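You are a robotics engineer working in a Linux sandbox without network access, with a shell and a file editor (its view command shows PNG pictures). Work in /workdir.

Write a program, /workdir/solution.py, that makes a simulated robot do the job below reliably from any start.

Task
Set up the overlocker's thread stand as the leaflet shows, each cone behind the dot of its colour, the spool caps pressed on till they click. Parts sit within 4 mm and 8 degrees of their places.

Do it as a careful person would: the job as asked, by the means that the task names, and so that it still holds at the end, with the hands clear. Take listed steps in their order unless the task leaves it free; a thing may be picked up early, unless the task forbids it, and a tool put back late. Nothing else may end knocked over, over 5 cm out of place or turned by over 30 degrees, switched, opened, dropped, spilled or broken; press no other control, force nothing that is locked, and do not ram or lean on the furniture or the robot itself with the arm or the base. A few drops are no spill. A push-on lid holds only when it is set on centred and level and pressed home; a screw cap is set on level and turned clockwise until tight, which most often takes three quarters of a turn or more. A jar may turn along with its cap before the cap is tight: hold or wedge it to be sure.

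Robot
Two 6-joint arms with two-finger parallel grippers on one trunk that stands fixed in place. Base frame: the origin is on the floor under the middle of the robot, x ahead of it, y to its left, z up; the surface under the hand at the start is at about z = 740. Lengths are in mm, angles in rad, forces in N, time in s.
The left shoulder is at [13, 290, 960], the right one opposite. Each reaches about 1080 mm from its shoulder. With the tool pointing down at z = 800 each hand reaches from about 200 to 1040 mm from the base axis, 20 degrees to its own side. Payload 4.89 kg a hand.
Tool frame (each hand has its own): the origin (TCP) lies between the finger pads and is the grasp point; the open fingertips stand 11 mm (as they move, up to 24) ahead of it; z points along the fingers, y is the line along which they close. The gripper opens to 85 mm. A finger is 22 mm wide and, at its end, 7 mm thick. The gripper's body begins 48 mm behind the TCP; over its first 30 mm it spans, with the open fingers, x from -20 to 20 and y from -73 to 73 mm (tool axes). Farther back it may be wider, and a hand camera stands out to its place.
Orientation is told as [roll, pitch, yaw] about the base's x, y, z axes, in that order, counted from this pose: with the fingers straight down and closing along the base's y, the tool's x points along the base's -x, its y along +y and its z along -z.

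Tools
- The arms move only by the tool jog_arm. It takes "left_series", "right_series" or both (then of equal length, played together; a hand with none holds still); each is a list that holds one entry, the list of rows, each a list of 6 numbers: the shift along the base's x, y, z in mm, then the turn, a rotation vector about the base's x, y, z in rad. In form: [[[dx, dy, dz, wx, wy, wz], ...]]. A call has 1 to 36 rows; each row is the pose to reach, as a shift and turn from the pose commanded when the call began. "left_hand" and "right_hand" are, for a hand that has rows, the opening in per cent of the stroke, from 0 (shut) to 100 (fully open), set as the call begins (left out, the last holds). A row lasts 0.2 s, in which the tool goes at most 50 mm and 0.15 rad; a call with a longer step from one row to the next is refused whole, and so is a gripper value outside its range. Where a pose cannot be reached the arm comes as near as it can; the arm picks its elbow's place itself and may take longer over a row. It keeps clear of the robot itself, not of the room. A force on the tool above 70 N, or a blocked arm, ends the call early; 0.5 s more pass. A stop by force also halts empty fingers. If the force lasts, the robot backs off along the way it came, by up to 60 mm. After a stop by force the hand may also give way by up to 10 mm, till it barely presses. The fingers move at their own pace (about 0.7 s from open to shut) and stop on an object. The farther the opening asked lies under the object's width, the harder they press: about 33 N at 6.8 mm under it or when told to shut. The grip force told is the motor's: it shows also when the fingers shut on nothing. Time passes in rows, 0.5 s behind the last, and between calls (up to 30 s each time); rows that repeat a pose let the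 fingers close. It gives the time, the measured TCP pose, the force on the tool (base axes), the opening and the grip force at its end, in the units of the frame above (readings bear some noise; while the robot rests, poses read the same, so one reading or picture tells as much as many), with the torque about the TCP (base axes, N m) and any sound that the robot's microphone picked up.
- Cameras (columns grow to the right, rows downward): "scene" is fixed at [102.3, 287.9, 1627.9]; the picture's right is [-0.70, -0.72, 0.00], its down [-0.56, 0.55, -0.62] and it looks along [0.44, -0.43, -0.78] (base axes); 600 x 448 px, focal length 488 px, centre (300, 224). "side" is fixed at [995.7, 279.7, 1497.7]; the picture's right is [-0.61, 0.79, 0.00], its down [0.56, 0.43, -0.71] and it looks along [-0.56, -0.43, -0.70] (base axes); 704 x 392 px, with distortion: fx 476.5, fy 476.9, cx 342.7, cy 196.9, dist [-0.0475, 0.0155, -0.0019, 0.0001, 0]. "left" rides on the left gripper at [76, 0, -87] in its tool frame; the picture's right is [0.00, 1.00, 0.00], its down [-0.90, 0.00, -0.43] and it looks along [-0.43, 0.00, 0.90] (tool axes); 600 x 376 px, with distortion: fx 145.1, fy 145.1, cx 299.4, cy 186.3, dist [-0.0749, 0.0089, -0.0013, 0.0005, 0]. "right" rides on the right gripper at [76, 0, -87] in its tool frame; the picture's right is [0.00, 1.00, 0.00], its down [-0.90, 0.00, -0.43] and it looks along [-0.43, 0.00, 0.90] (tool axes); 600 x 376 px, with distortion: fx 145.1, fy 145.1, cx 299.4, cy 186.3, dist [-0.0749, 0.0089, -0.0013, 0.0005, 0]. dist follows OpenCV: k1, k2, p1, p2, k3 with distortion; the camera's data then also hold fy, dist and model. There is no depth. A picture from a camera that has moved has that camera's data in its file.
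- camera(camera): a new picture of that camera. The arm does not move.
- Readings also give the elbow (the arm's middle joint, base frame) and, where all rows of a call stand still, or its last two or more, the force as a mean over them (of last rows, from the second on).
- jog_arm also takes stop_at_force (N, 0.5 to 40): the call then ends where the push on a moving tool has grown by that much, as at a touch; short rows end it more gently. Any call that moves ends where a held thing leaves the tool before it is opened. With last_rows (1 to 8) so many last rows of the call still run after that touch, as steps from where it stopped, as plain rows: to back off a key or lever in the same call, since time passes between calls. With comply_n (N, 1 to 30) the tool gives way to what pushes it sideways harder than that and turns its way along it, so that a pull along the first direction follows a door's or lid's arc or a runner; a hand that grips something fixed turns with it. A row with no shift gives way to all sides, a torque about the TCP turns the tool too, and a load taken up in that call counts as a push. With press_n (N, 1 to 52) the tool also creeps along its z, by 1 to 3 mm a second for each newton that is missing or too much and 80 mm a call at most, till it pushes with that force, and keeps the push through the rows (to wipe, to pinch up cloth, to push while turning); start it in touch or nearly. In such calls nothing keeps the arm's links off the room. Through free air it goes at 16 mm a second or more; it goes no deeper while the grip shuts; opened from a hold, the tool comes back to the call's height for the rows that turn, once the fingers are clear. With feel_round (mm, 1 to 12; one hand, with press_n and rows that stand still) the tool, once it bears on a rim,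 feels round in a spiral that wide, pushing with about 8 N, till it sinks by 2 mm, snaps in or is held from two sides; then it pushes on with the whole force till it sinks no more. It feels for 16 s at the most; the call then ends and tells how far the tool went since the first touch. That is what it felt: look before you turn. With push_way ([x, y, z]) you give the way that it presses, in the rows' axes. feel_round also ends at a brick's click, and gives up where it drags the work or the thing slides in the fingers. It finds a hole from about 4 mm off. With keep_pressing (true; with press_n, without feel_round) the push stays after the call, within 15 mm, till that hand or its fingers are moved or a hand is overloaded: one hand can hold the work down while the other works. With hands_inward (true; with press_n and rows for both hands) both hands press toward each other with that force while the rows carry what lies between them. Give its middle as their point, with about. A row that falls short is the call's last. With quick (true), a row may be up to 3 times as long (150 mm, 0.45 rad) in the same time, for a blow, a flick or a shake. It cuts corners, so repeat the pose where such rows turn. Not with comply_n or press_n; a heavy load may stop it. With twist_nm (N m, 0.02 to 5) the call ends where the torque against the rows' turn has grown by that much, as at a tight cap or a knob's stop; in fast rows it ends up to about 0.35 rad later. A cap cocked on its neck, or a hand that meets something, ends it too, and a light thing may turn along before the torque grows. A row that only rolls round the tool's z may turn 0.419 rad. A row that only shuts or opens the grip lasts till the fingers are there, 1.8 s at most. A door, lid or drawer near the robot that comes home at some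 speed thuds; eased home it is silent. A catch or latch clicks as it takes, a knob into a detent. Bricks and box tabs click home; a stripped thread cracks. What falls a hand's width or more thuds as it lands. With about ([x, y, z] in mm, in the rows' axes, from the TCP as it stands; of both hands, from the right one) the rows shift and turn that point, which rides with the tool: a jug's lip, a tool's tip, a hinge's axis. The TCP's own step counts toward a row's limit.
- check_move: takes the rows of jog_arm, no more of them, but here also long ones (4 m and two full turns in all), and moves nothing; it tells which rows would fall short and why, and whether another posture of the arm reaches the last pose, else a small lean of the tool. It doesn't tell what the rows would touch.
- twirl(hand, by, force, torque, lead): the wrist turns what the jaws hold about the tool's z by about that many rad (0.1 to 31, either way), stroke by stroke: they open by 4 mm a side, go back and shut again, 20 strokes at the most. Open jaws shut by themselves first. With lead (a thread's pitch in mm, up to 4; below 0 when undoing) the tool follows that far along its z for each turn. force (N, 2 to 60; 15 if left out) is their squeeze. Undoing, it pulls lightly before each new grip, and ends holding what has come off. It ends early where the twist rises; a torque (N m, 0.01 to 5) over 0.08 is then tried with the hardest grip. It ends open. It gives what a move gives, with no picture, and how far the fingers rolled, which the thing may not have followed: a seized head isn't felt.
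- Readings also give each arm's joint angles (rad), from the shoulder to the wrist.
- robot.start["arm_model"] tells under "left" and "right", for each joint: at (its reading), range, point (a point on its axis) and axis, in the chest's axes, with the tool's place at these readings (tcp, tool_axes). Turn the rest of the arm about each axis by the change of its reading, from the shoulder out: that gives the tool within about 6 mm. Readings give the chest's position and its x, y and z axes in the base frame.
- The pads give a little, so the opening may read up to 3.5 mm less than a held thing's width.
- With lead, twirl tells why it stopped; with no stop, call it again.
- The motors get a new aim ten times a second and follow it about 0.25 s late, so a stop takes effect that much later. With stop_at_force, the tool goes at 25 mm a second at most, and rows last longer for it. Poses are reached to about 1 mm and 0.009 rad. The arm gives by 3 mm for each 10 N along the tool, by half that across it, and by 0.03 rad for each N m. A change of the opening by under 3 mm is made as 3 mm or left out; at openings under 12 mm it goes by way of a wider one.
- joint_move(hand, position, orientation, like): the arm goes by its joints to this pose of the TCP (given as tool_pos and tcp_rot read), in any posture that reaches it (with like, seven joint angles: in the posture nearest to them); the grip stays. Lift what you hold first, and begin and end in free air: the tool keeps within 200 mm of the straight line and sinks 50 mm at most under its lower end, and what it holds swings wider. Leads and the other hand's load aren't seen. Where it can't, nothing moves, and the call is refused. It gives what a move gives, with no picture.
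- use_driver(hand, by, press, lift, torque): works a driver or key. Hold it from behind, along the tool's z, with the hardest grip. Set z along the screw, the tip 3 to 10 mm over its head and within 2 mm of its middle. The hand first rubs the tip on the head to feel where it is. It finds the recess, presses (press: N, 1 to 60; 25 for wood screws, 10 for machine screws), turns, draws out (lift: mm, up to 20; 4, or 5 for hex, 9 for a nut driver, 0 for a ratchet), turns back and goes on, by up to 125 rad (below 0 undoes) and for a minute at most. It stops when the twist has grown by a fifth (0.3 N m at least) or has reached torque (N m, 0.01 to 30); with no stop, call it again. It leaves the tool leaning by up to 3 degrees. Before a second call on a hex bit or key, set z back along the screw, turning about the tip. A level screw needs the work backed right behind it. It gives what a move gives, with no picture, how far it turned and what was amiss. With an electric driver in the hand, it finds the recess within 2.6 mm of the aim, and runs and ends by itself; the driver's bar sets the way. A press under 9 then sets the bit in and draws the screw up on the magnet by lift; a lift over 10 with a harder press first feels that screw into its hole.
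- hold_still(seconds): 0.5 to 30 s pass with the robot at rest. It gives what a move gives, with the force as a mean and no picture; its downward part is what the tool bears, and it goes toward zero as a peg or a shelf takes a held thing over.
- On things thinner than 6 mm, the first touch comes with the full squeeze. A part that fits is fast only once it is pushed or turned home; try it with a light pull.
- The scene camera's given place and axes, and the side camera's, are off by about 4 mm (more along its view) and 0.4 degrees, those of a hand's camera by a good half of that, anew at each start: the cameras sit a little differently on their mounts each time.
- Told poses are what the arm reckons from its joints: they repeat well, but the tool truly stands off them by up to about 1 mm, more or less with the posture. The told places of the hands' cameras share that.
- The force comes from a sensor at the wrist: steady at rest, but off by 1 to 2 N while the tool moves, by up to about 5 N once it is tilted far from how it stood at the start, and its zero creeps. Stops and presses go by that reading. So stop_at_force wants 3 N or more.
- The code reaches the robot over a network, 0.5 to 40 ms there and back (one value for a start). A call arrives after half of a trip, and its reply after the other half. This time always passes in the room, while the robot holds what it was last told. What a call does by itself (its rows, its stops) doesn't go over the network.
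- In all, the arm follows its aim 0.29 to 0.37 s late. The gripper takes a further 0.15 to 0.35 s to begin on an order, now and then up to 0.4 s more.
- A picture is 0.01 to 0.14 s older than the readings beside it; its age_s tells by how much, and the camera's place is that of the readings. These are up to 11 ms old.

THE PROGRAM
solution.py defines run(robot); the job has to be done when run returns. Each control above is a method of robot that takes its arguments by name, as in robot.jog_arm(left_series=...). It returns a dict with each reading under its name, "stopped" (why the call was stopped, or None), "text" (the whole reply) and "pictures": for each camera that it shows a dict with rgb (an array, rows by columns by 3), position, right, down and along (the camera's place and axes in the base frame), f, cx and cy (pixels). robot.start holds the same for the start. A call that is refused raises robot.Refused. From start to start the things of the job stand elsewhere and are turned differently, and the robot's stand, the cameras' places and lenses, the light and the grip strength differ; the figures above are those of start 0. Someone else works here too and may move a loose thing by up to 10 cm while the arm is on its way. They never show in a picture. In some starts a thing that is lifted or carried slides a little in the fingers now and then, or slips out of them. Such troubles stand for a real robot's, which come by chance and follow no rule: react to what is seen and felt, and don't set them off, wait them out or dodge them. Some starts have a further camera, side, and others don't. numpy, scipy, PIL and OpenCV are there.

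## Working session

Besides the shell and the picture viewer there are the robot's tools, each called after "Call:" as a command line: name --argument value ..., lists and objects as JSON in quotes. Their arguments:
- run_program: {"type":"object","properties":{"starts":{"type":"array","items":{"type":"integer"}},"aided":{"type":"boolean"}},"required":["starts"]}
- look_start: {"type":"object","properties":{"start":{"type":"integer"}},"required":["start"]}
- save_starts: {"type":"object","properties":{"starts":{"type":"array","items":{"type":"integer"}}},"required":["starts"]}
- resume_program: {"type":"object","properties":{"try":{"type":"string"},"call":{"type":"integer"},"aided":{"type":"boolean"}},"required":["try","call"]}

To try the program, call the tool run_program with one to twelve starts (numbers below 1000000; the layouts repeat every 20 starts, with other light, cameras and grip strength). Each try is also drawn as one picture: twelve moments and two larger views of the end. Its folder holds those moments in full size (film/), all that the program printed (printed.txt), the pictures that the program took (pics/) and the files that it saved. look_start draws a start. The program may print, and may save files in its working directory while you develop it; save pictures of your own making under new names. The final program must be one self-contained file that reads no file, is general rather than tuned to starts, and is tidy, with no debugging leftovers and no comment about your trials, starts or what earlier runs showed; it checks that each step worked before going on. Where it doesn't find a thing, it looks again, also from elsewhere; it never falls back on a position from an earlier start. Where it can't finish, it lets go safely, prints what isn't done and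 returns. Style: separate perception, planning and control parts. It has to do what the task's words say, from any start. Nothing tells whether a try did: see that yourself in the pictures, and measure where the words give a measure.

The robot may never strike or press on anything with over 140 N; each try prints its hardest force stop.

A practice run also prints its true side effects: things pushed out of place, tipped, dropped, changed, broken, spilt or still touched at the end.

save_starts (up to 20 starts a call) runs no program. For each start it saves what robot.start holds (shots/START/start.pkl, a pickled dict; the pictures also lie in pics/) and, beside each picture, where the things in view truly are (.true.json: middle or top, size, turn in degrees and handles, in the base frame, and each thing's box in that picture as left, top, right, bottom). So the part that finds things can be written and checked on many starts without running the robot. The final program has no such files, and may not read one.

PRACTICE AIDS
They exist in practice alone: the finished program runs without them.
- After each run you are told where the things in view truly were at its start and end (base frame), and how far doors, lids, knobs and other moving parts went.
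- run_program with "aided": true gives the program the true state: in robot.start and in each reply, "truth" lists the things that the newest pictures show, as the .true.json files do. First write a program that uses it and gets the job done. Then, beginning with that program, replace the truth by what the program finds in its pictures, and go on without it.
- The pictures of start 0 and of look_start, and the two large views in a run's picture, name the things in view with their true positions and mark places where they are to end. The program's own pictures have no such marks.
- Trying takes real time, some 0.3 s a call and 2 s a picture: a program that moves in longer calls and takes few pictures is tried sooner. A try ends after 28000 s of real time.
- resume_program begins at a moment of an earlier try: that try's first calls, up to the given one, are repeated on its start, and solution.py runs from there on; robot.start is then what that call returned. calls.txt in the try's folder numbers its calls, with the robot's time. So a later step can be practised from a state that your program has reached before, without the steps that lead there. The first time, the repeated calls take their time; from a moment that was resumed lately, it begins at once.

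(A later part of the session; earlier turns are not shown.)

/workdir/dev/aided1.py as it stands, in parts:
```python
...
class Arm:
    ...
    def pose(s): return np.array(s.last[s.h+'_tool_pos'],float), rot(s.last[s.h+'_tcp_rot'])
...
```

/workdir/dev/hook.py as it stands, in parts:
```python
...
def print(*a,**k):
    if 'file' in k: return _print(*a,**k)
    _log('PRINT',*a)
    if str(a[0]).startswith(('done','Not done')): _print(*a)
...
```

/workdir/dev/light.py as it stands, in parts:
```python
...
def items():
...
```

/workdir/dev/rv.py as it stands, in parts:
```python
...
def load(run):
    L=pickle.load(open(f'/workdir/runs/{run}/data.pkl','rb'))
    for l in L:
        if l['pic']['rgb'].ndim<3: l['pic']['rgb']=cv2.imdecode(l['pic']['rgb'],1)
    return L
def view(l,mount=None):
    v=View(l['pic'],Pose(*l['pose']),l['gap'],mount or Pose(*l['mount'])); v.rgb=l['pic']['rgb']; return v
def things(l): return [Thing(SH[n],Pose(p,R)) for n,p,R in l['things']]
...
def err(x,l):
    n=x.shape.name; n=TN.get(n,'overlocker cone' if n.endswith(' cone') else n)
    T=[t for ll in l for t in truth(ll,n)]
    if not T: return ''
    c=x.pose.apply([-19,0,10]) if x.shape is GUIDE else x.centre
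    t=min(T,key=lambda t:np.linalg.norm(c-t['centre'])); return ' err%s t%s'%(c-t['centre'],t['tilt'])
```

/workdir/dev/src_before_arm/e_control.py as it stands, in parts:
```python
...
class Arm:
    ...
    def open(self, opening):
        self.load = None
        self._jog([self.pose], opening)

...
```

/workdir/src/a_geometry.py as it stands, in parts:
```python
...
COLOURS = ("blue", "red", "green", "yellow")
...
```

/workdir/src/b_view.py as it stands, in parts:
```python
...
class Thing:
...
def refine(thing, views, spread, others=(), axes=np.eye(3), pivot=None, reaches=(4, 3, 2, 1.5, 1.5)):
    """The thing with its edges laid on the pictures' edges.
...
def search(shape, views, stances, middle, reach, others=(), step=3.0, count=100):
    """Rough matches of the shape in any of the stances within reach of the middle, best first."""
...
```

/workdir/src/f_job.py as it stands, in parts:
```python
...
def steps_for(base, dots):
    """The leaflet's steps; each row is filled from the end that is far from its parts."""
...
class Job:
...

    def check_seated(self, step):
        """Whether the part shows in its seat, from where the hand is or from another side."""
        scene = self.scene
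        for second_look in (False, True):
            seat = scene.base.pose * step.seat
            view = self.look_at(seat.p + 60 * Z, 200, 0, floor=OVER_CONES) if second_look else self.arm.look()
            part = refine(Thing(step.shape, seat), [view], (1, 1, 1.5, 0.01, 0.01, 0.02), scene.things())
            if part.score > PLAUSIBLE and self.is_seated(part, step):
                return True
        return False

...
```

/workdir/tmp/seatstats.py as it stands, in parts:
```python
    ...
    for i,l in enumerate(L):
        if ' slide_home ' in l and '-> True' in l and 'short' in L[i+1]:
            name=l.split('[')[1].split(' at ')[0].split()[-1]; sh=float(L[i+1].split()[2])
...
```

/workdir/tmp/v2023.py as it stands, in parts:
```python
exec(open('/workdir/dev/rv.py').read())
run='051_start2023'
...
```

```bash
cd /workdir; df -h /workdir | tail -1; grep -n "^HOVER" src/*.py; cat > tmp/seatset.py <<'E'
# collect the pictures of check_seated and measure_load events
exec(open('/workdir/dev/rv.py').read())
import re
out=[]; loads=[]
for f in sorted(glob.glob('/workdir/runs/0[3-9]*_start*/log.txt')):
    run=f.split('/')[3]
    if int(run[:3])<34 or not os.path.exists(f.replace('log.txt','data.pkl')): continue
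    T=open(f).read().split('\n'); L=pickle.load(open(f.replace('log.txt','data.pkl'),'rb'))
    for i,l in enumerate(T):
        if ' check_seated ' in l and '->' in l:
            j=i
            while 'slide_home' not in T[j]: j-=1
            idx=[int(x.split()[2]) for x in T[j:i] if ' pic ' in x]
            name,y=re.search(r'\[(.*) at ([+-]\d+)',l).groups()
            out.append(dict(run=run,t=l.split()[0],name=name,y=int(y),ok='True' in l,pics=[L[k] for k in idx]))
pickle.dump(out,open('/workdir/tmp/seatset.pkl','wb')); print(len(out))
E
python tmp/seatset.py; ls -la tmp/seatset.pkl
cat > tmp/loadstats.py <<'E'
import glob,re,collections,numpy as np
S=collections.defaultdict(list)
for f in sorted(glob.glob('/workdir/runs/0[3-9]*_start*/log.txt')):
    for l in open(f):
        if ' measure_load ' in l and '->' in l:
            r=l.split('->')[1]; n=r.split('@')[0].split()[-1]; s=float(r.split(' s')[-1].split()[0]) if False else float(re.search(r'\] s(\d\.\d\d)',r).group(1))
            m=re.search(r'err \[(.*)\] tilt (\d+)',r)
            S[n].append(s)
            if m and n!='cap':
                e=np.array(m.group(1).split(),float)
                if abs(e[2])>8 or np.abs(e[:2]).max()>3.5 or int(m.group(2))>3: print(f.split('/')[3],l.split()[0],n,s,e,m.group(2))
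for n,v in S.items():
    v=np.array(v); print(n,len(v),'failed',(v==0).sum(),np.percentile(v[v>0],[0,5,50]))
E
python tmp/loadstats.py
```

```text
/dev/vda        252G   19G   63G  23% /
src/d_plan.py:9:HOVER = 20          # between a part and the top of what it goes on or in
587
-rw-r--r-- 1 agent agent 207068604 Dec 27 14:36 tmp/seatset.pkl
030_start401 1163.8 guide 0.37 [1.  1.4 9.9] 175
030_start401 1169.4 guide 0.44 [0.4 0.9 8.8] 178
030_start401 1201.1 guide 0.42 [ 0.3  1.1 12. ] 179
030_start401 1246.3 guide 0.43 [ 0.5  1.3 11.9] 179
030_start401 1333.7 guide 0.34 [-0.3 -0.9  2.3] 180
030_start401 1341.1 guide 0.35 [ 0.  -1.4  2.6] 180
030_start401 1374.7 guide 0.33 [-0.4 -1.   2.1] 180
030_start401 1416.7 guide 0.33 [ 0.5 -0.8  2.3] 179
030_start401 1538.6 guide 0.35 [-0.2 -0.3  2. ] 180
030_start401 1547.4 guide 0.35 [ 0.3 -0.8  2.4] 179
030_start401 1580.9 guide 0.35 [ 0.3 -0.1  1.2] 180
030_start401 1615.9 guide 0.35 [-0.  -0.5  1.5] 180
030_start401 1708.3 guide 0.33 [ 0.7 -0.6  3.1] 180
030_start401 1715.7 guide 0.35 [ 0.4 -0.8  2.1] 180
030_start401 1751.0 guide 0.34 [-0.2 -0.1  1.5] 180
030_start401 1788.6 guide 0.35 [ 0.2 -0.3  1.8] 180
030_start401 1882.9 guide 0.33 [ 0.5 -1.2  2. ] 180
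030_start401 1888.9 guide 0.34 [ 0.5 -0.3  2.7] 180
030_start401 1925.4 guide 0.34 [ 0.2 -0.4  2.9] 180
030_start401 1965.8 guide 0.32 [ 0.8 -1.   2. ] 180
030_start401 2056.7 guide 0.33 [-0.3 -0.9  2.4] 179
030_start401 2065.6 guide 0.34 [ 0.2 -0.4  2.5] 179
030_start401 2109.6 guide 0.33 [ 0.5 -0.5  2.5] 179
030_start401 2150.1 guide 0.34 [-0.2 -0.3  2.2] 179
030_start401 2267.0 guide 0.33 [-0.2 -1.   1.7] 180
030_start401 2275.9 guide 0.34 [ 0.4 -1.2  2.1] 179
030_start401 2309.6 guide 0.34 [ 0.5 -0.1  1.6] 180
030_start401 2350.3 guide 0.33 [ 0.5 -1.3  2.8] 180
030_start401 2445.6 guide 0.33 [-0.1 -0.2  1.9] 180
030_start401 2453.0 guide 0.32 [ 0.2 -1.1  1.5] 180
030_start401 2489.8 guide 0.34 [ 0.4 -0.4  2.2] 180
030_start401 2531.6 guide 0.33 [-0.1 -0.2  2.7] 180
030_start401 2630.1 guide 0.33 [ 0.  -1.   2.2] 180
030_start401 2637.5 guide 0.32 [-0.3 -0.8  1.3] 180
030_start401 2674.2 guide 0.33 [-0.3 -0.   1.2] 180
030_start401 2717.9 guide 0.33 [-0.1 -0.6  1.6] 180
030_start401 2808.9 guide 0.33 [ 0.5 -0.8  1.7] 180
030_start401 2816.3 guide 0.34 [ 0.2 -0.6  1.2] 180
030_start401 2847.4 guide 0.33 [-0.   0.1  0.8] 180
030_start401 2891.1 guide 0.34 [-0.4 -0.4  1.8] 180
030_start401 2983.8 guide 0.34 [ 0.1 -0.7  2.5] 180
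030_start401 2992.7 guide 0.35 [ 0.5 -1.   2.2] 180
030_start401 3027.8 guide 0.33 [ 0.7 -0.7  1.7] 179
030_start401 3072.8 guide 0.33 [ 0.7 -0.6  2.1] 180
030_start401 3166.0 guide 0.34 [0.1 0.2 1.4] 179
030_start401 3174.9 guide 0.36 [0.6 0.2 1.1] 179
030_start401 3210.2 guide 0.34 [-0.2 -0.1  1.8] 180
030_start401 3251.0 guide 0.34 [ 0.5 -0.3  2.3] 180
030_start401 3342.1 guide 0.35 [ 0.3 -0.2  2.2] 180
030_start401 3348.1 guide 0.34 [ 0.1 -0.7  2.6] 180
030_start401 3386.1 guide 0.35 [ 0.4 -0.6  1.1] 180
030_start401 3422.6 guide 0.33 [-0.3 -0.7  1.8] 180
030_start401 3512.6 guide 0.33 [ 0.5 -1.5  2.8] 179
030_start401 3519.9 guide 0.33 [ 0.4 -1.1  2.9] 179
030_start401 3557.9 guide 0.33 [ 0.8 -1.2  3.1] 180
030_start401 3596.7 guide 0.33 [ 0.  -1.3  2.7] 179
030_start401 3686.2 guide 0.32 [ 0.2 -1.   1.9] 180
030_start401 3692.1 guide 0.32 [ 0.3 -1.1  2.8] 180
030_start401 3722.8 guide 0.33 [ 0.4 -1.   2.9] 180
030_start401 3763.2 guide 0.34 [ 0.4 -0.5  1.9] 180
030_start401 3862.8 guide 0.36 [ 0.4 -1.4  2.2] 180
030_start401 3868.7 guide 0.34 [-0.1 -1.1  1.6] 180
030_start401 3899.5 guide 0.35 [-0.5 -0.9  1.5] 180
030_start401 3938.7 guide 0.35 [-0.2 -0.3  1.4] 180
030_start401 4059.1 guide 0.31 [-0.1 -0.8  2.1] 180
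030_start401 4065.1 guide 0.31 [ 0.2 -0.6  1.7] 180
030_start401 4107.4 guide 0.31 [ 0.4 -1.1  2.8] 180
030_start401 4146.4 guide 0.0 [-0.4 -1.   1.3] 180
030_start401 4239.2 guide 0.32 [ 0.5 -0.6  2.5] 180
030_start401 4248.0 guide 0.33 [0.5 0.3 1.1] 180
030_start401 4279.0 guide 0.33 [ 0.3 -0.1  1.9] 180
030_start401 4316.8 guide 0.35 [ 0.4 -0.4  1.8] 180
030_start401 4439.4 guide 0.32 [-0.1 -0.6  2.1] 179
030_start401 4446.8 guide 0.35 [-0.  -0.6  1.7] 180
030_start401 4485.0 guide 0.33 [-0.2 -0.6  1.5] 180
030_start401 4522.8 guide 0.36 [-0.2  0.1  1.6] 180
030_start401 4615.7 guide 0.33 [-0.2 -1.   1.8] 180
030_start401 4621.6 guide 0.33 [ 0.6 -0.3  1.9] 180
030_start401 4658.2 guide 0.32 [ 0.4 -0.4  2.2] 180
030_start401 4702.9 guide 0.34 [-0.4 -0.8  2.1] 180
030_start401 4791.5 guide 0.32 [ 0.4 -1.   2.4] 180
030_start401 4798.9 guide 0.34 [ 0.7 -0.3  2.2] 180
030_start401 4835.4 guide 0.35 [ 0.3 -0.6  3. ] 180
030_start401 4875.6 guide 0.35 [-0.2 -1.5  3. ] 180
030_start401 4964.7 guide 0.32 [ 0.4 -0.4  1.7] 180
030_start401 4972.1 guide 0.33 [-0.1 -0.5  1.7] 180
030_start401 5007.4 guide 0.35 [ 0.7 -0.7  1.6] 180
030_start401 5046.5 guide 0.34 [ 0. -1.  2.] 180
030_start401 5134.5 guide 0.35 [ 0.3 -0.4  2.3] 180
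030_start401 5140.4 guide 0.34 [ 0.3 -1.3  2.6] 180
030_start401 5176.9 guide 0.34 [ 0.1 -0.4  2.5] 179
030_start401 5214.2 guide 0.34 [-0.1 -0.4  2.5] 179
046_start608 295.3 holder 0.35 [  0.    0.8 -10.2] 0
050_start611 821.1 mast 0.75 [-0.5 -0.1 13. ] 0
050_start618 1026.7 mast 0.75 [ 0.8 -0.  15.7] 1
051_start2023 240.5 spindle 0.0 [ 0.   2.3 22.3] 10
spindle 240 failed 24 [0.3  0.33 0.47]
holder 245 failed 1 [0.34 0.37 0.49]
cone 236 failed 0 [0.36 0.51 0.62]
cap 273 failed 14 [0.3   0.349 0.5  ]
mast 69 failed 5 [0.61 0.75 0.82]
guide 153 failed 1 [0.31 0.32 0.35]
```

```bash
cd /workdir; cat > tmp/seatscore.py <<'E'
exec(open('/workdir/dev/rv.py').read())
D=pickle.load(open('/workdir/tmp/seatset.pkl','rb'))
S=collections.defaultdict(list)
for d in D:
    if not d['pics']: continue
    l=dict(d['pics'][0]); l['pic']={**l['pic'],'rgb':cv2.imdecode(l['pic']['rgb'],1)}
    v=view(l); T=things(l); base=T[0]
    st=[s for s in steps_for(base,COLOURS) if s.shape.name==d['name'] and round(s.seat.p[1])==d['y']][0]
    seat=base.pose*st.seat
    p=refine(Thing(st.shape,seat),[v],(1,1,1.5,0.01,0.01,0.02),T)
    dev=np.linalg.norm(p.pose.p-seat.p)
    S[d['name'].split()[-1]].append((p.score,dev,p.tilt,len(d['pics'])))
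    if p.score<0.45 or dev>2.5 or '2023' in d['run']: print(d['run'],d['t'],d['name'],d['y'],d['ok'],len(d['pics']),'%.2f'%p.score,p.pose.p-seat.p,'%.3f'%p.tilt,err(p,[l]))
for n,v in S.items():
    v=np.array(v); print(n,len(v),np.percentile(v[:,0],[0,1,5,25,50]).round(2)*100,np.percentile(v[:,1],[50,95,99,100]))
E
time python tmp/seatscore.py
```

```text
034_start515 700.0 thread guide 0 True 1 0.60 [-2.5  0.  -0.8] 0.006  err[ 1.   0.7 -0.3] t1
034_start519 158.8 spindle -96 True 1 0.42 [-0.1  0.3 -0.2] 0.002  err[ 1.3 -0.8  0.2] t0
043_start602 149.5 spindle -96 True 2 0.32 [-0.1  0.3 -0.5] 0.002  err[ 0.2  0.5 -0.4] t0
043_start602 179.3 spindle -32 True 1 0.31 [-0.1  0.3 -0.3] 0.002  err[-0.1  0.5 -0.1] t0
043_start602 205.1 spindle 32 True 1 0.31 [-0.2  0.1 -0.1] 0.004  err[ 0.1 -0.   0.2] t0
046_start608 306.9 cone holder 96 False 2 0.08 [0.1 0.7 0.4] 0.000  err[ -15.5 -113.2   16.3] t25
051_start2023 145.4 spindle -96 True 1 0.71 [-0.4  0.3 -0.7] 0.003  err[-0.6 -1.2  0.6] t0
051_start2023 220.0 spindle -32 True 1 0.79 [-0.4  0.4 -0.7] 0.002  err[-0.6 -1.2  0.5] t0
051_start2023 251.3 spindle 32 True 1 0.45 [-0.2  0.  -0.1] 0.006  err[ 0.  27.5 -2.8] t42
051_start2023 277.6 spindle 96 True 1 0.79 [-0.5  0.5 -0.8] 0.002  err[-0.4 -0.7  0.5] t0
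051_start2023 315.9 cone holder 96 True 1 0.64 [-0.  -0.4 -0.7] 0.001  err[-0.2 -0.2  0.6] t0
051_start2023 348.7 cone holder 32 True 1 0.46 [-0.2 -0.2  0.2] 0.002  err[-3.2  2.3 -3.6] t17
051_start2023 381.8 cone holder -32 True 1 0.60 [ 0.1  0.2 -0.6] 0.002  err[-0.6  0.7  0.7] t0
051_start2023 409.3 cone holder -96 True 1 0.73 [ 0.1 -0.2 -0.8] 0.001  err[0.2 0.3 0.4] t0
051_start2023 448.1 blue cone -96 True 1 0.70 [-0.  -0.3 -1.3] 0.003  err[ 0.5 -1.7 -0.1] t0
051_start2023 476.7 red cone -32 True 1 0.69 [ 0.  -0.2 -1.2] 0.001  err[-0.4 -1.8  0.1] t0
051_start2023 511.3 green cone 32 True 2 0.22 [0.2 0.  0. ] 0.002  err[ 2.  -1.3 -2.7] t15
051_start2023 541.3 yellow cone 96 True 1 0.75 [ 0.   0.  -1.2] 0.007  err[-0.3 -2.2  0.2] t0
051_start2023 2845.9 mast 0 True 1 0.84 [ 0.   0.  -0.2] 0.004  err[ 0.1 -2.   1. ] t0
051_start2023 2871.2 thread guide 0 True 1 0.63 [ 0.2  0.2 -0.7] 0.002  err[ 0.2 -1.7  0.6] t0
051_start619 204.1 spindle -96 True 1 0.41 [-0.3  0.4 -0.1] 0.003  err[-0.3  0.3  1.1] t0
051_start619 432.8 cone holder 96 True 1 0.42 [ 1.   0.1 -0.9] 0.003  err[ 1.2 -0.5  0.2] t0
051_start619 487.2 cone holder 32 False 2 0.33 [-0.2 -0.6 -0.6] 0.002  err[ 1.4 -0.7  0.6] t0
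051_start619 562.5 cone holder -32 True 1 0.39 [-1.   0.1 -0.1] 0.001  err[-0.8 -0.9  0.9] t0
051_start619 594.5 cone holder -96 True 2 0.23 [ 0.3 -0.6 -0.6] 0.001  err[ 0.1 -1.4  0.5] t0
spindle 165 [31. 32. 62. 72. 76.] [0.8 1.2 1.3 1.3]
holder 167 [ 8. 30. 50. 62. 67.] [0.9 1.4 1.6 1.7]
cone 165 [22. 60. 67. 72. 74.] [1.3 1.8 2.  2.1]
mast 45 [54. 56. 63. 83. 85.] [0.3 0.7 0.7 0.7]
guide 45 [47. 47. 48. 52. 57.] [0.7 1.3 2.1 2.6]
real	0m48.007s
user	0m47.343s
sys	0m0.832s
```

```bash
cd /workdir; cat src/d_plan.py; grep -n "Handling" -A12 src/a_geometry.py | head -90
```

```text
# ======================================================================================
# Planning
# ======================================================================================

MAX_TILT = 1.1      # of the tool from straight down
LAST_DROP = 2.5     # a part may be let go that high over the mat
HOVER = 20          # between a part and the top of what it goes on or in
CRAMPED = 320       # an arm is cramped with its wrist nearer than this to its upright axis


def cheapest_first(options):
    """The items of (cost, item) pairs in the order of their costs, without those of infinite cost."""
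    return [item for cost, item in sorted(options, key=lambda option: option[0]) if cost < np.inf]


class Terrain:
    """The height of whatever stands on the table, as seen from above."""
    CELL = 2.0

    def __init__(self, scene, things, floor):
        self.corner = scene.home[:2] - [600, 900]
        self.floor, self.scene = floor, scene
        self.tops = np.zeros((550, 900), np.float32)
        if scene.mat:
            outline = np.int32(self._cells(scene.mat.skin()))[::-1].T
            cv2.fillConvexPoly(self.tops, cv2.convexHull(outline), float(scene.level))
        for thing in things:
            points = thing.bulk()
            np.maximum.at(self.tops, self._cells(points), points[:, 2])
        self._widened = {}

    def _cells(self, points):
        cells = np.round((points[:, :2] - self.corner) / self.CELL).astype(int)
        return tuple(np.clip(cells, 0, np.array(self.tops.shape) - 1).T)

    def widened(self, margin):
        if margin not in self._widened:
            disc = cv2.getStructuringElement(cv2.MORPH_ELLIPSE, (2 * round(margin / self.CELL) + 1,) * 2)
            self._widened[margin] = cv2.dilate(self.tops, disc)
        return self._widened[margin]

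    def depth(self, points, margin):
        """How far the points must rise to pass over everything within the margin round them."""
        return float((np.maximum(self.widened(margin)[self._cells(points)], self.floor) - points[:, 2]).max())

    def share_blocked(self, points, margin):
        return float((self.widened(margin)[self._cells(points)] > points[:, 2]).mean())

    def depth_in_leaflet(self, points):
        """The same for the space where the leaflet may stand."""
        behind = points[:, 0] - self.scene.leaflet_x
        near = (behind > 0) & (np.abs(points[:, 1] - self.scene.home[1]) < 400)
        tops = self.scene.level + np.minimum(2.3 * behind[near], 265)
        return float((tops - points[near, 2]).max(initial=-1000))

    def clearing(self, points, margin):
        return max(self.depth(points, margin), self.depth_in_leaflet(points))


class Workspace:
    """Rules of thumb for where one arm moves with ease."""

    def __init__(self, root, side):
        self.root, self.side = np.array(root, float), side

    def bearing(self, pose):
        return float(np.arctan2(pose.p[1] - self.root[1], pose.p[0] - self.root[0]))

    def swing_and_yaw(self, pose):
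        """The tool's lean and its yaw, the yaw counted so that the wrist never winds up."""
        swing = turn_between(-Z, pose.axis)
        yaw = Pose(R=swing.T @ pose.R @ DOWN).yaw
        return Pose().turn_to(Pose(R=swing)), self.bearing(pose) + wrap(yaw - self.bearing(pose))

    def wrist(self, pose):
        """The wrist's direction and distance from the arm's upright axis."""
        wrist = (pose.p - WRIST * pose.axis - self.root) * [1, 1, 0]
        return unit(wrist), np.linalg.norm(wrist)

    def joints(self, pose):
        """The middles of the wrist's three joints, from the hand inward."""
        outward, radius = self.wrist(pose)
        across = turn((np.pi / 2 + self.side * np.arcsin(SIDESTEP / max(radius, SIDESTEP))) * Z) @ outward
        last = pose.p - WRIST * pose.axis
        middle = last - WRIST_LINK * unit(np.cross(across, -pose.axis))
        return np.array([last, middle, middle + SIDESTEP * self.side * across])

    def housings(self, pose):
        """Points on the undersides of the wrist's joints, which hang low when the tool is tilted."""
        return (self.joints(pose)[:, None] + JOINT_HOUSING).reshape(-1, 3)

    def strain(self, pose):
        """Zero where the arm is at ease, over 1 where it is stretched, cramped or wound too far."""
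        reach = np.linalg.norm(self.joints(pose)[2] - self.root)
        wound = abs(self.swing_and_yaw(pose)[1] - self.bearing(pose))
        return max(0, (reach - 780) / 35, (CRAMPED - self.wrist(pose)[1]) / 70, (wound - 2.3) / 0.4)

    def lift_for(self, pose, body, terrain):
        """How far the pose must rise for the body's points and the wrist to clear the terrain."""
        return terrain.clearing(np.r_[pose.apply(body), self.housings(pose)], 9)

    def between(self, start, end, step=25, turn_step=0.12):
        """Poses from the start to the end, both included, that cramp the arm no more than these two."""
        (swing0, yaw0), (swing1, yaw1) = self.swing_and_yaw(start), self.swing_and_yaw(end)
        turning = np.linalg.norm(swing1 - swing0) + abs(yaw1 - yaw0)
        count = int(max(np.linalg.norm(end.p - start.p) / step, turning / turn_step)) + 1
        least = min(CRAMPED, self.wrist(start)[1], self.wrist(end)[1])

        def pose_at(share):
            swing, yaw = swing0 + share * (swing1 - swing0), yaw0 + share * (yaw1 - yaw0)
            pose = Pose(start.p + share * (end.p - start.p), turn(swing) @ turn(yaw * Z) @ DOWN)
            outward, radius = self.wrist(pose)
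            return pose.shifted(max(0, least - radius) * outward)

        return [pose_at(share) for share in np.linspace(0, 1, count + 1)]

    def route(self, start, end, body, terrain, laden):
        """A path that clears the terrain with the body's points; with a load, no higher than needed."""
        straight = self.between(start, end, 8, 0.045)
        gone = np.array([np.linalg.norm((pose.p - start.p)[:2]) for pose in straight])
        best, clearance = None, 18 if laden else 10     # a load may slide down in the fingers
        for bow in (0, -45, 45, -90) if laden and gone[-1] > 150 else (0,):
            bows = bow * np.minimum(1, np.minimum(gone, gone[-1] - gone) / 90)
            poses = [pose.shifted(aside * X) for pose, aside in zip(straight, bows)]
            need = [pose.p[2] + clearance + self.lift_for(pose, body, terrain) for pose in poses]
            need = maximum_filter1d(need, 9)    # the arm cuts corners
            need = np.minimum(np.maximum.accumulate(need), np.maximum.accumulate(need[::-1])[::-1])
            heights = np.maximum(need, min(start.p[2], end.p[2]) if laden else [pose.p[2] for pose in poses])
            poses = [pose.at_height(z) for pose, z in zip(poses, heights)]
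            cost = (heights.mean() + 0.2 * abs(bow) + 100 * max(map(self.strain, poses[::3]))
                    + max(0, terrain.scene.home[0] - 160 - min(pose.p[0] for pose in poses)))
            if best is None or cost < best[0]:
                best = cost, poses
        poses = best[1]
        return [poses[0], *poses[:-1:2 if laden else 3], poses[-1], poses[-1], end]

    def viewpoints(self, point, offset, yaw, tilt, terrain, gap):
        """Tool poses that have the point at that offset from the camera, nearest to the wish first."""
        options = []
        for swerve, lean in itertools.product(wrap(all_round(12)), (0, -0.3, 0.3)):
            rotation = turn((yaw + swerve) * Z) @ turn(-(tilt + lean) * Y) @ DOWN
            pose = Pose(point - rotation @ (CAMERA + offset), rotation)
            lift = max(0, 12 + self.lift_for(pose, hand_skin(gap), terrain))
            pose = pose.shifted(lift * Z)
            if self.strain(pose) < 1:
                options.append((abs(swerve) + 3 * abs(lean) + lift / 60 + 2 * self.strain(pose), pose))
        return cheapest_first(options)


@dataclass(eq=False)
class Grip:
    """A way to hold a part: the tool's pose in the part's frame, but for a spin about its axis."""
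    pose: Pose
    width: float
    opening: float
    lean: float = 0         # of the tool against the part's axis
    from_above: bool = False
    give: float = 3.5       # the jaws may shut that much farther than the width


def grips_for(shape, angle):
    """The grips square to the axis that may suit a part which is at that angle from upright."""
    rules = shape.handling
    for lean, side in itertools.product(np.pi / 16 * np.arange(-15, 17), rules.sides):
        rotation, spin = turn(-lean * Y) @ DOWN, Pose(R=turn(side * Z))
        way, sin, cos = rotation[:, 2], np.sin(lean), np.cos(lean)
        if abs(lean) < MAX_TILT:
            beyond = 12 * abs(sin)
            if angle > 1:
                beyond = min(beyond, rules.width / 2 - 1.2 - 11 * cos)
            tips = np.array([np.sign(lean) * beyond, 0, rules.lowest + 11 * abs(sin)])
            yield Grip(spin * Pose(tips - fingertip_depth(rules.width) * way, rotation),
                       rules.width, rules.width + rules.spare, lean, from_above=True)
        elif shape is not GUIDE:
            for beyond, across in ((6, 0), (4, 0), (4, 3 * np.sign(lean))):
                tips = rules.waist * Z + min(beyond, rules.girth / 2 - 1.2) * way + across * np.cross(way, Y)
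                yield Grip(spin * Pose(tips - fingertip_depth(rules.girth) * way, rotation),
                           rules.girth, rules.girth + 20, lean)


def eye_grips():
    """The grips on the thread guide's eyes, by which it can be turned over."""
    for eye, lean, spin in itertools.product(EYES, np.pi / 16 * np.arange(4, 20), (0, np.pi)):
        rotation = turn(-lean * Y) @ DOWN @ turn(spin * Z)
        pose = Pose(eye + (8 - fingertip_depth(EYE_WIDTH)) * rotation[:, 2], rotation)
        yield Grip(pose, EYE_WIDTH, EYE_WIDTH + 16, lean)


def tip_clearance(shape, grip, angle):
    """How high the fingertips are over the ground when the part rests at that angle, leaning to the tool."""
    up = np.array([-np.sign(grip.lean) * np.sin(angle), 0, np.cos(angle)])
    corners = grip.pose.apply([(x, 0, fingertip_depth(grip.width)) for x in (-11, 11)])
    return (corners @ up).min() - (shape.skin @ up).min()


def turning_grips(shape, angle, end):
    """The grips that can turn a part from one angle against upright to another, the least tilted first."""
    options = []
    for grip in eye_grips() if shape is GUIDE and angle > 0.5 else grips_for(shape, angle):
        tilt = max(abs(angle - abs(grip.lean)) * (angle > 0.5), abs(end - abs(grip.lean)))
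        if tilt < MAX_TILT and tip_clearance(shape, grip, end) > -LAST_DROP:
            if angle < 1 or tip_clearance(shape, grip, angle) > 0.8:
                options.append((tilt, grip))
    return cheapest_first(options)


def ends_for(shape, angle):
    """The angles at which a part that is now at that angle may be set down, the most useful first."""
    rules = shape.handling
    return (*rules.rights, *[rest for rest in rules.rests if rest < angle + 0.7])


def goes_straight(part):
    """Whether the part's pose in the jaws would be sure enough to take it to its seat in one go."""
    return part.tilt < 0.1 or (part.shape in RODS and (part.tilt < 0.28 or abs(part.tilt - np.pi / 2) < 0.02))


def pinches_for(part):
    """Tool poses that have some stretch of the part between the pads, with its width and a cost."""
    shape, skin = part.shape, part.skin()
    sizes = shape.high - shape.low
    length, lengthwise = sizes.max(), part.pose.R[:, sizes.argmax() if sizes.max() > 60 else 2]
    stations = np.linspace(-1, 1, 9) * (length / 2 - 10) if length > 80 else (0, -5, 5, -10, 10)
    tilts = (0, -0.4, 0.4, -0.75, 0.75, -1.05, 1.05)
    for station, yaw, tilt in itertools.product(stations, all_round(24), tilts):
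        rotation = turn(yaw * Z) @ turn(tilt * Y) @ DOWN
        frame = Pose(part.centre + station * (lengthwise if length > 80 else rotation[:, 0]), rotation)
        skew = np.arcsin(min(1, abs(lengthwise @ frame.R[:, 1])))
        skew = skew if length > 80 else min(skew, np.pi / 2 - skew)
        between = frame.local(skin)
        between = between[np.abs(between[:, 0]) < 12]
        if len(between) == 0 or (length > 60 and skew > 0.2):
            continue
        (_, left, near), (_, right, far) = between.min(0), between.max(0)
        width = round(right - left)
        cost = 2 * abs(tilt) + 4 * abs(station) / length + width / 25 + 3 * skew
        for short in (0, 5, 10) if width < 73 else ():
            tips = (near + far) / 2 + min(8, (far - near) / 2) - short
            yield frame * Pose((0, (left + right) / 2, tips - fingertip_depth(width))), width, cost + short


@dataclass
class Plan:
    """Where a part is picked and where it is let go, as tool poses in the part's frame."""
    grip: Grip
    pick: Pose
    place: Pose
    spot: Pose = None   # where it is set down on the mat, if it does not go to its seat


class Planner:
    """Chooses grips for one part that the arm reaches and that keep the hand clear of everything."""

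    def __init__(self, scene, workspace, reaches, part):
        self.scene, self.workspace, self.reaches = scene, workspace, reaches
        self.part, self.shape, self.angle = part, part.shape, part.tilt
        others = scene.things(but=part)
        self.elsewhere = Terrain(scene, others, scene.table)
        # What the part rests on is no higher than its underside, however that was measured.
        underside = part.skin()[:, 2].min()
        self.around = Terrain(scene, others, min(scene.table, underside))
        self.around.tops[np.abs(self.around.tops - underside) < 3] = underside
        self.lift = max(60, 25 + self.around.depth(part.bulk(), 9))     # till it is over its neighbours
        self._picks = {}

    def cost(self, tool, grip, terrain, rise):
        """How awkward the tool's pose is; infinite if it will not do."""
        tilt, roll = angle_between(tool.axis, -Z), abs(tool.R[2, 1])
        if tilt > MAX_TILT or roll > 0.45:
            return np.inf
        strain = max(self.workspace.strain(tool), self.workspace.strain(tool.shifted(rise * Z)))
        skin = tool.apply(np.r_[hand_skin(grip.width), hand_skin(grip.opening)])
        if strain >= 1 or terrain.depth(skin, 2) >= 0 or terrain.clearing(self.workspace.housings(tool), 9) > 0:
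            return np.inf
        crowding = sum(terrain.depth(skin, margin) > 0 for margin in (4, 8, 14))
        wish = -self.workspace.side * np.pi / 2 + wrap(2 * self.scene.base.pose.yaw) / 2
        swerve = abs(wrap(self.workspace.swing_and_yaw(tool)[1] - wish))
        near_leaflet = max(0, terrain.depth_in_leaflet(skin)) / 15
        return 2 * tilt + 6 * roll + crowding + 2 * strain + swerve + near_leaflet

    def holds(self, pose, grip, terrain, rise=60):
        """The ways to hold the part in that pose with that grip, the best first."""
        holds = [Pose(R=turn(spin * Z)) * grip.pose for spin in all_round(self.shape.handling.symmetry)]
        return cheapest_first((self.cost(pose * hold, grip, terrain, rise), hold) for hold in holds)

    def reachable(self, pose, holds, rise=60):
        return next((hold for hold in holds[:4] if self.reaches(pose * hold, rise)), None)

    def is_untried(self, hold):
        tool = self.part.pose * hold
        return all(np.linalg.norm(tool.turn_to(tried)) + np.linalg.norm(tool.p - tried.p) / 40 > 0.45
                   for tried in self.part.tries if tried)

    def pick(self, grip):
        """The best way to take hold of the part with that grip, or None."""
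        if grip not in self._picks:
            holds = filter(self.is_untried, self.holds(self.part.pose, grip, self.around, self.lift))
            self._picks[grip] = self.reachable(self.part.pose, list(holds), self.lift)
        return self._picks[grip]

    def to_seat(self, seat, rise):
        """A plan that takes the part to its seat in one go, or None."""
        if not goes_straight(self.part):
            return None
        grips = [grip for grip in turning_grips(self.shape, self.angle, 0) if grip.from_above]
        unturned = grips[:5] if self.shape is MAST else []  # it goes in as it stood in the rack, if it can
        for grip, leeway in (*zip(unturned, itertools.repeat(0.8)), *zip(grips, itertools.repeat(np.inf))):
            holds = self.holds(seat, grip, self.elsewhere, rise)
            pick = holds and self.pick(grip)
            if pick:
                picking = self.part.pose * pick
                holds = [hold for hold in holds if np.linalg.norm(picking.turn_to(seat * hold)) < leeway]
                if place := self.reachable(seat, holds, rise):
                    return Plan(grip, pick, place)
        return None

    def to_mat(self, near):
        """A plan that sets the part down on a free spot, as nearly upright as may be, or None."""
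        rules = self.shape.handling
        for end in ends_for(self.shape, self.angle):
            for grip in turning_grips(self.shape, self.angle, end):
                landing = self.pick(grip) and self.landing(grip, end, near)
                if landing:
                    return Plan(grip, self.pick(grip), *landing)
        rests = sorted((*rules.rights[:1], *rules.rests), key=lambda rest: abs(rest - self.angle))
        for grip in self.pinches()[:12]:
            if self.reaches(self.part.pose * grip.pose, self.lift):
                for end in (*rests[:2], self.angle):
                    landing = self.landing(grip, end, near)
                    if landing:
                        return Plan(grip, grip.pose, *landing)
        return None

    def pinches(self):
        """Makeshift grips for a part that is hemmed in, the best first."""
        part, options = self.part, []
        for tool, width, cost in pinches_for(part):
            for spare in (14, 7, 4):
                opening = width + spare
                hand = np.r_[hand_skin(width), hand_skin(opening)]
                lift = max(0, 1 + self.around.depth(tool.apply(hand), 2))
                raised = tool.shifted(lift * Z)
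                if lift < 8 and self.pads_cover(raised, width) and self.passes_part(raised, opening):
                    grip = Grip(part.pose.inverse() * raised, width, opening, give=0.6 * width)
                    options.append((cost + lift / 3 + self.cost(raised, grip, self.around, self.lift), grip))
                    break
        return [grip for grip in cheapest_first(options) if self.is_untried(grip.pose)]

    def pads_cover(self, tool, width):
        """Whether the pads reach as far as where the part is that wide."""
        x, y, z = tool.local(self.part.skin()).T
        covered = (np.abs(x) < 11) & (z < fingertip_depth(width) - 1)
        return covered.any() and np.ptp(y[covered]) > 0.94 * width

    def passes_part(self, tool, opening):
        """Whether the open hand comes down to that pose without touching the part."""
        trail = tool.apply(hand_skin(opening)) + np.arange(0, 60, 3)[:, None, None] * Z
        return not self.shape.contains(self.part.pose.local(trail)).any()

    def slide(self, way):
        """How far the part should slide that way to lie freest, and what share of it that frees."""
        shape, terrain = self.shape, self.around
        inset = (shape.skin[::3] - shape.middle) * (1 - 6 / (shape.high - shape.low))
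        core = self.part.pose.apply(shape.middle + inset)
        gains = {0: 0}
        for length in range(30, 220, 10):
            moved = core + length * way
            off_table = np.any(np.abs(self.scene.mat.pose.local(moved.mean(0))[:2]) > (190, 420))
            if off_table or terrain.share_blocked(moved, 0) > terrain.share_blocked(core, 0) + 0.03:
                break
            gains[length] = terrain.share_blocked(core, 22) - terrain.share_blocked(moved, 22)
        return max(gains.items(), key=lambda item: min(item[1], 0.7))

    def shove(self):
        """Where the shut fingers start to push the part into the open, and by what shift; or None."""
        skin, fist, options = self.part.skin(), Grip(Pose(), 0, 0), []
        for heading in self.scene.base.pose.yaw + all_round(16):
            way, across = turn(heading * Z)[:, :2].T
            length, gain = self.slide(way)
            if gain < 0.05:
                continue
            rear = skin[skin @ way < (skin @ way).min() + 3].mean(0)
            for aside, side, tilt in itertools.product((0, -10, 10), (-1, 1), (0, -0.4, 0.4)):
                rotation = turn((heading + side * np.pi / 2) * Z) @ turn(tilt * Y) @ DOWN
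                tips = rear - 18 * way + aside * across
                tips[2] = skin[:, 2].min() + 2.5 + 11 * abs(np.sin(tilt))
                tool = Pose(tips - fingertip_depth(0) * rotation[:, 2], rotation)
                cost = max(self.cost(tool.shifted(gone * way), fist, self.around, 60)
                           for gone in range(0, length + 11, 10))
                if cost < np.inf and self.passes_part(tool, 0):
                    cost += length / 50 + abs(aside) / 10 - 8 * gain
                    options.append((cost, (tool, (length + 9) * way)))
        return next(((tool, shift) for tool, shift in cheapest_first(options)[:12]
                     if self.reaches(tool, 60) and self.reaches(tool.shifted(shift), 60)), None)

    def landing(self, grip, angle, near):
        """A hold and a pose in which the part can be set down on a free piece of the mat, or None."""
        shape, terrain = self.shape, self.elsewhere
        grid = itertools.product(range(-110, 111, 20), range(-350, 351, 20), [0])
        spots = self.scene.mat.pose.apply(list(grid))
        spots[:, 2] = self.scene.level

        def awkwardness(spot):
            crowding = sum(terrain.depth(spot[None] + Z, margin) > 0 for margin in (30, 40, 56, 76))
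            strain = self.workspace.strain(Pose(spot + 60 * Z, DOWN))
            return 150 * crowding + np.linalg.norm(spot - near) + 300 * strain

        onward = [other for end in (0, *ends_for(shape, angle)) if end < angle - 0.7
                  for other in turning_grips(shape, angle, end)]
        tried = []
        for spot in sorted(spots, key=awkwardness):
            if len(tried) == 10 or any(np.linalg.norm(spot - other) < 35 for other in tried):
                continue
            tried.append(spot)
            for yaw in np.pi * (shape is not GUIDE) + np.array(sorted(wrap(all_round(8)), key=abs)):
                pose = resting(shape, angle, yaw, spot[2]).shifted(spot * [1, 1, 0])
                skin = pose.apply(shape.skin)
                if terrain.depth(skin + Z, 10) > 0 or self.scene.ground(skin).min() < spot[2] - 4:
                    continue
                if angle > 1 and not any(self.holds(pose, other, terrain) for other in onward):
                    continue
                hold = self.reachable(pose, self.holds(pose.shifted(LAST_DROP * Z), grip, terrain))
                if hold:
                    return hold, pose
        return None
289:class Handling:
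290-    """How a part is held, and how it behaves when it is let go."""
291-    lowest: float           # from above, the fingers come down to this height over its foot
292-    width: float            # what lies between the pads then
293-    waist: float            # from the side or from below it is held at this height
294-    girth: float            # what lies between the pads then
295-    spare: float            # the jaws open this much wider
296-    rests: tuple = ()       # the angles from upright at which it can lie
297-    rights: tuple = ()      # the angles from which it settles upright on the table
298-    symmetry: int = 24      # so many spins about its axis leave it the same
299-    sides: tuple = (0,)     # the different ways in which the jaws may close across it
300-
301-
--
314:        Handling(34, 39.5, 33, 40.5, 22, rests=(1.64, np.pi), rights=(0, 0.2)))
315-
316-
317-BASE = Shape("base", [
318-    Block((-52, -135, 0), (52, 135, BASE_HEIGHT), "white"), Mark((MAST_X, 0, BASE_HEIGHT), 5.3, square=True),
319-    *[Mark((SPINDLE_X, y, BASE_HEIGHT), 5.4) for y in SLOTS],
320-    *[Mark((DOT_X, y, BASE_HEIGHT), 6.5, "coloured") for y in SLOTS]])
321-MAT = Shape("mat", [Block((-160, -400, 0), (160, 400, MAT_THICKNESS), "brown")], step=20)
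322-RACK = Shape("rack", [Block((-18, -108, 0), (18, 108, 16), "metal"),
323-                      *[Mark((0, y, 16), 5.5) for y in RACK_HOLES]])
324-SPINDLE = Shape("spindle", [Lathe([     # the shaft's flanks mirror what it lies on, so it looks slim
325-    (0, 0, False, None), (5, 0, False, None), (4.2, 0.1, True, "steel"), (4.2, 83.9, False, None),
326-    (5, 84, True, "dark"), (5, 96, True, "dark"), (0, 96, False, None)])],
327:    Handling(57, 10, 48, 10, 17, rests=(np.pi / 2,)))
328-HOLDER = Shape("cone holder", [Lathe([
329-    (5.3, 0, True, "grey"), (22, 0, True, None), (22, 4, True, "grey"), (10.8, 4, True, "grey"),
330-    (10.8, 17, False, "grey"), (8.5, 26, True, None), (5.3, 26, True, None)])],
331:    Handling(7, 21.6, 2, 44, 22, rests=(2.12, np.pi), rights=(0, 0.3, 0.6)))
332-CONES = {colour: cone_shape(colour) for colour in COLOURS}
333-CAP = Shape("spool cap", [Lathe([
334-    (6.3, 0, True, "dark"), (8.3, 0, False, "dark"), (11.6, 6.5, False, "dark"), (16, 6.5, True, None),
335-    (16, 9.5, False, "dark"), (9.5, 9.5, True, "dark"), (9.2, 22, False, "dark"), (0, 22, False, None),
336-    (0, 14, False, None), (5.2, 14, False, None)])],
337:    Handling(11.5, 20, 8.5, 32, 22, rests=(0.77, 2.03, np.pi), rights=(0, 0.35)))
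338-MAST = Shape("mast", [Block((-5, -5, 0), (5, 5, 150), "steel", step=4)],
339:             Handling(112, 10, 75, 10, 17, rests=(np.pi / 2,), symmetry=4))
340-RODS = (SPINDLE, MAST)
341-EYES, EYE_WIDTH = np.array([(SPINDLE_X - MAST_X, y, 4) for y in SLOTS]), 11
342-GUIDE = Shape("thread guide", [
343-    Block((-11, -11, 0), (11, 11, 20), "white", step=4), Block((-6, -104, 0), (6, 104, 12), "white"),
344-    Mark((0, 0, 0), 5.3, square=True), *[Wire((-38, y - 1, 3), (-6, y + 1, 5)) for y in SLOTS],
345-    *[Mark(eye, EYE_WIDTH / 2, "coloured") for eye in EYES]],
346:    Handling(3, 22, 10, 22, 24, rests=(np.pi / 2, np.pi), rights=(0, 0.3), symmetry=1,
347-             sides=(-np.pi / 2, np.pi / 2)))
348-FAINT = (*RODS, GUIDE)      # these hardly stand out against the base
349-
350-DOWN = np.diag([-1.0, 1.0, -1.0])   # the tool's axes: fingers down, closing along the base's y
351-CAMERA = np.array([76.0, 0, -87])   # in the tool frame
352-
353-
354-def fingertip_depth(gap):
355-    """How far the fingertips stand ahead of the TCP; they swing on links 57 mm long."""
356-    return 24 - 57 + np.sqrt(57 ** 2 - (gap / 2 - 5.4) ** 2)
357-
358-
```

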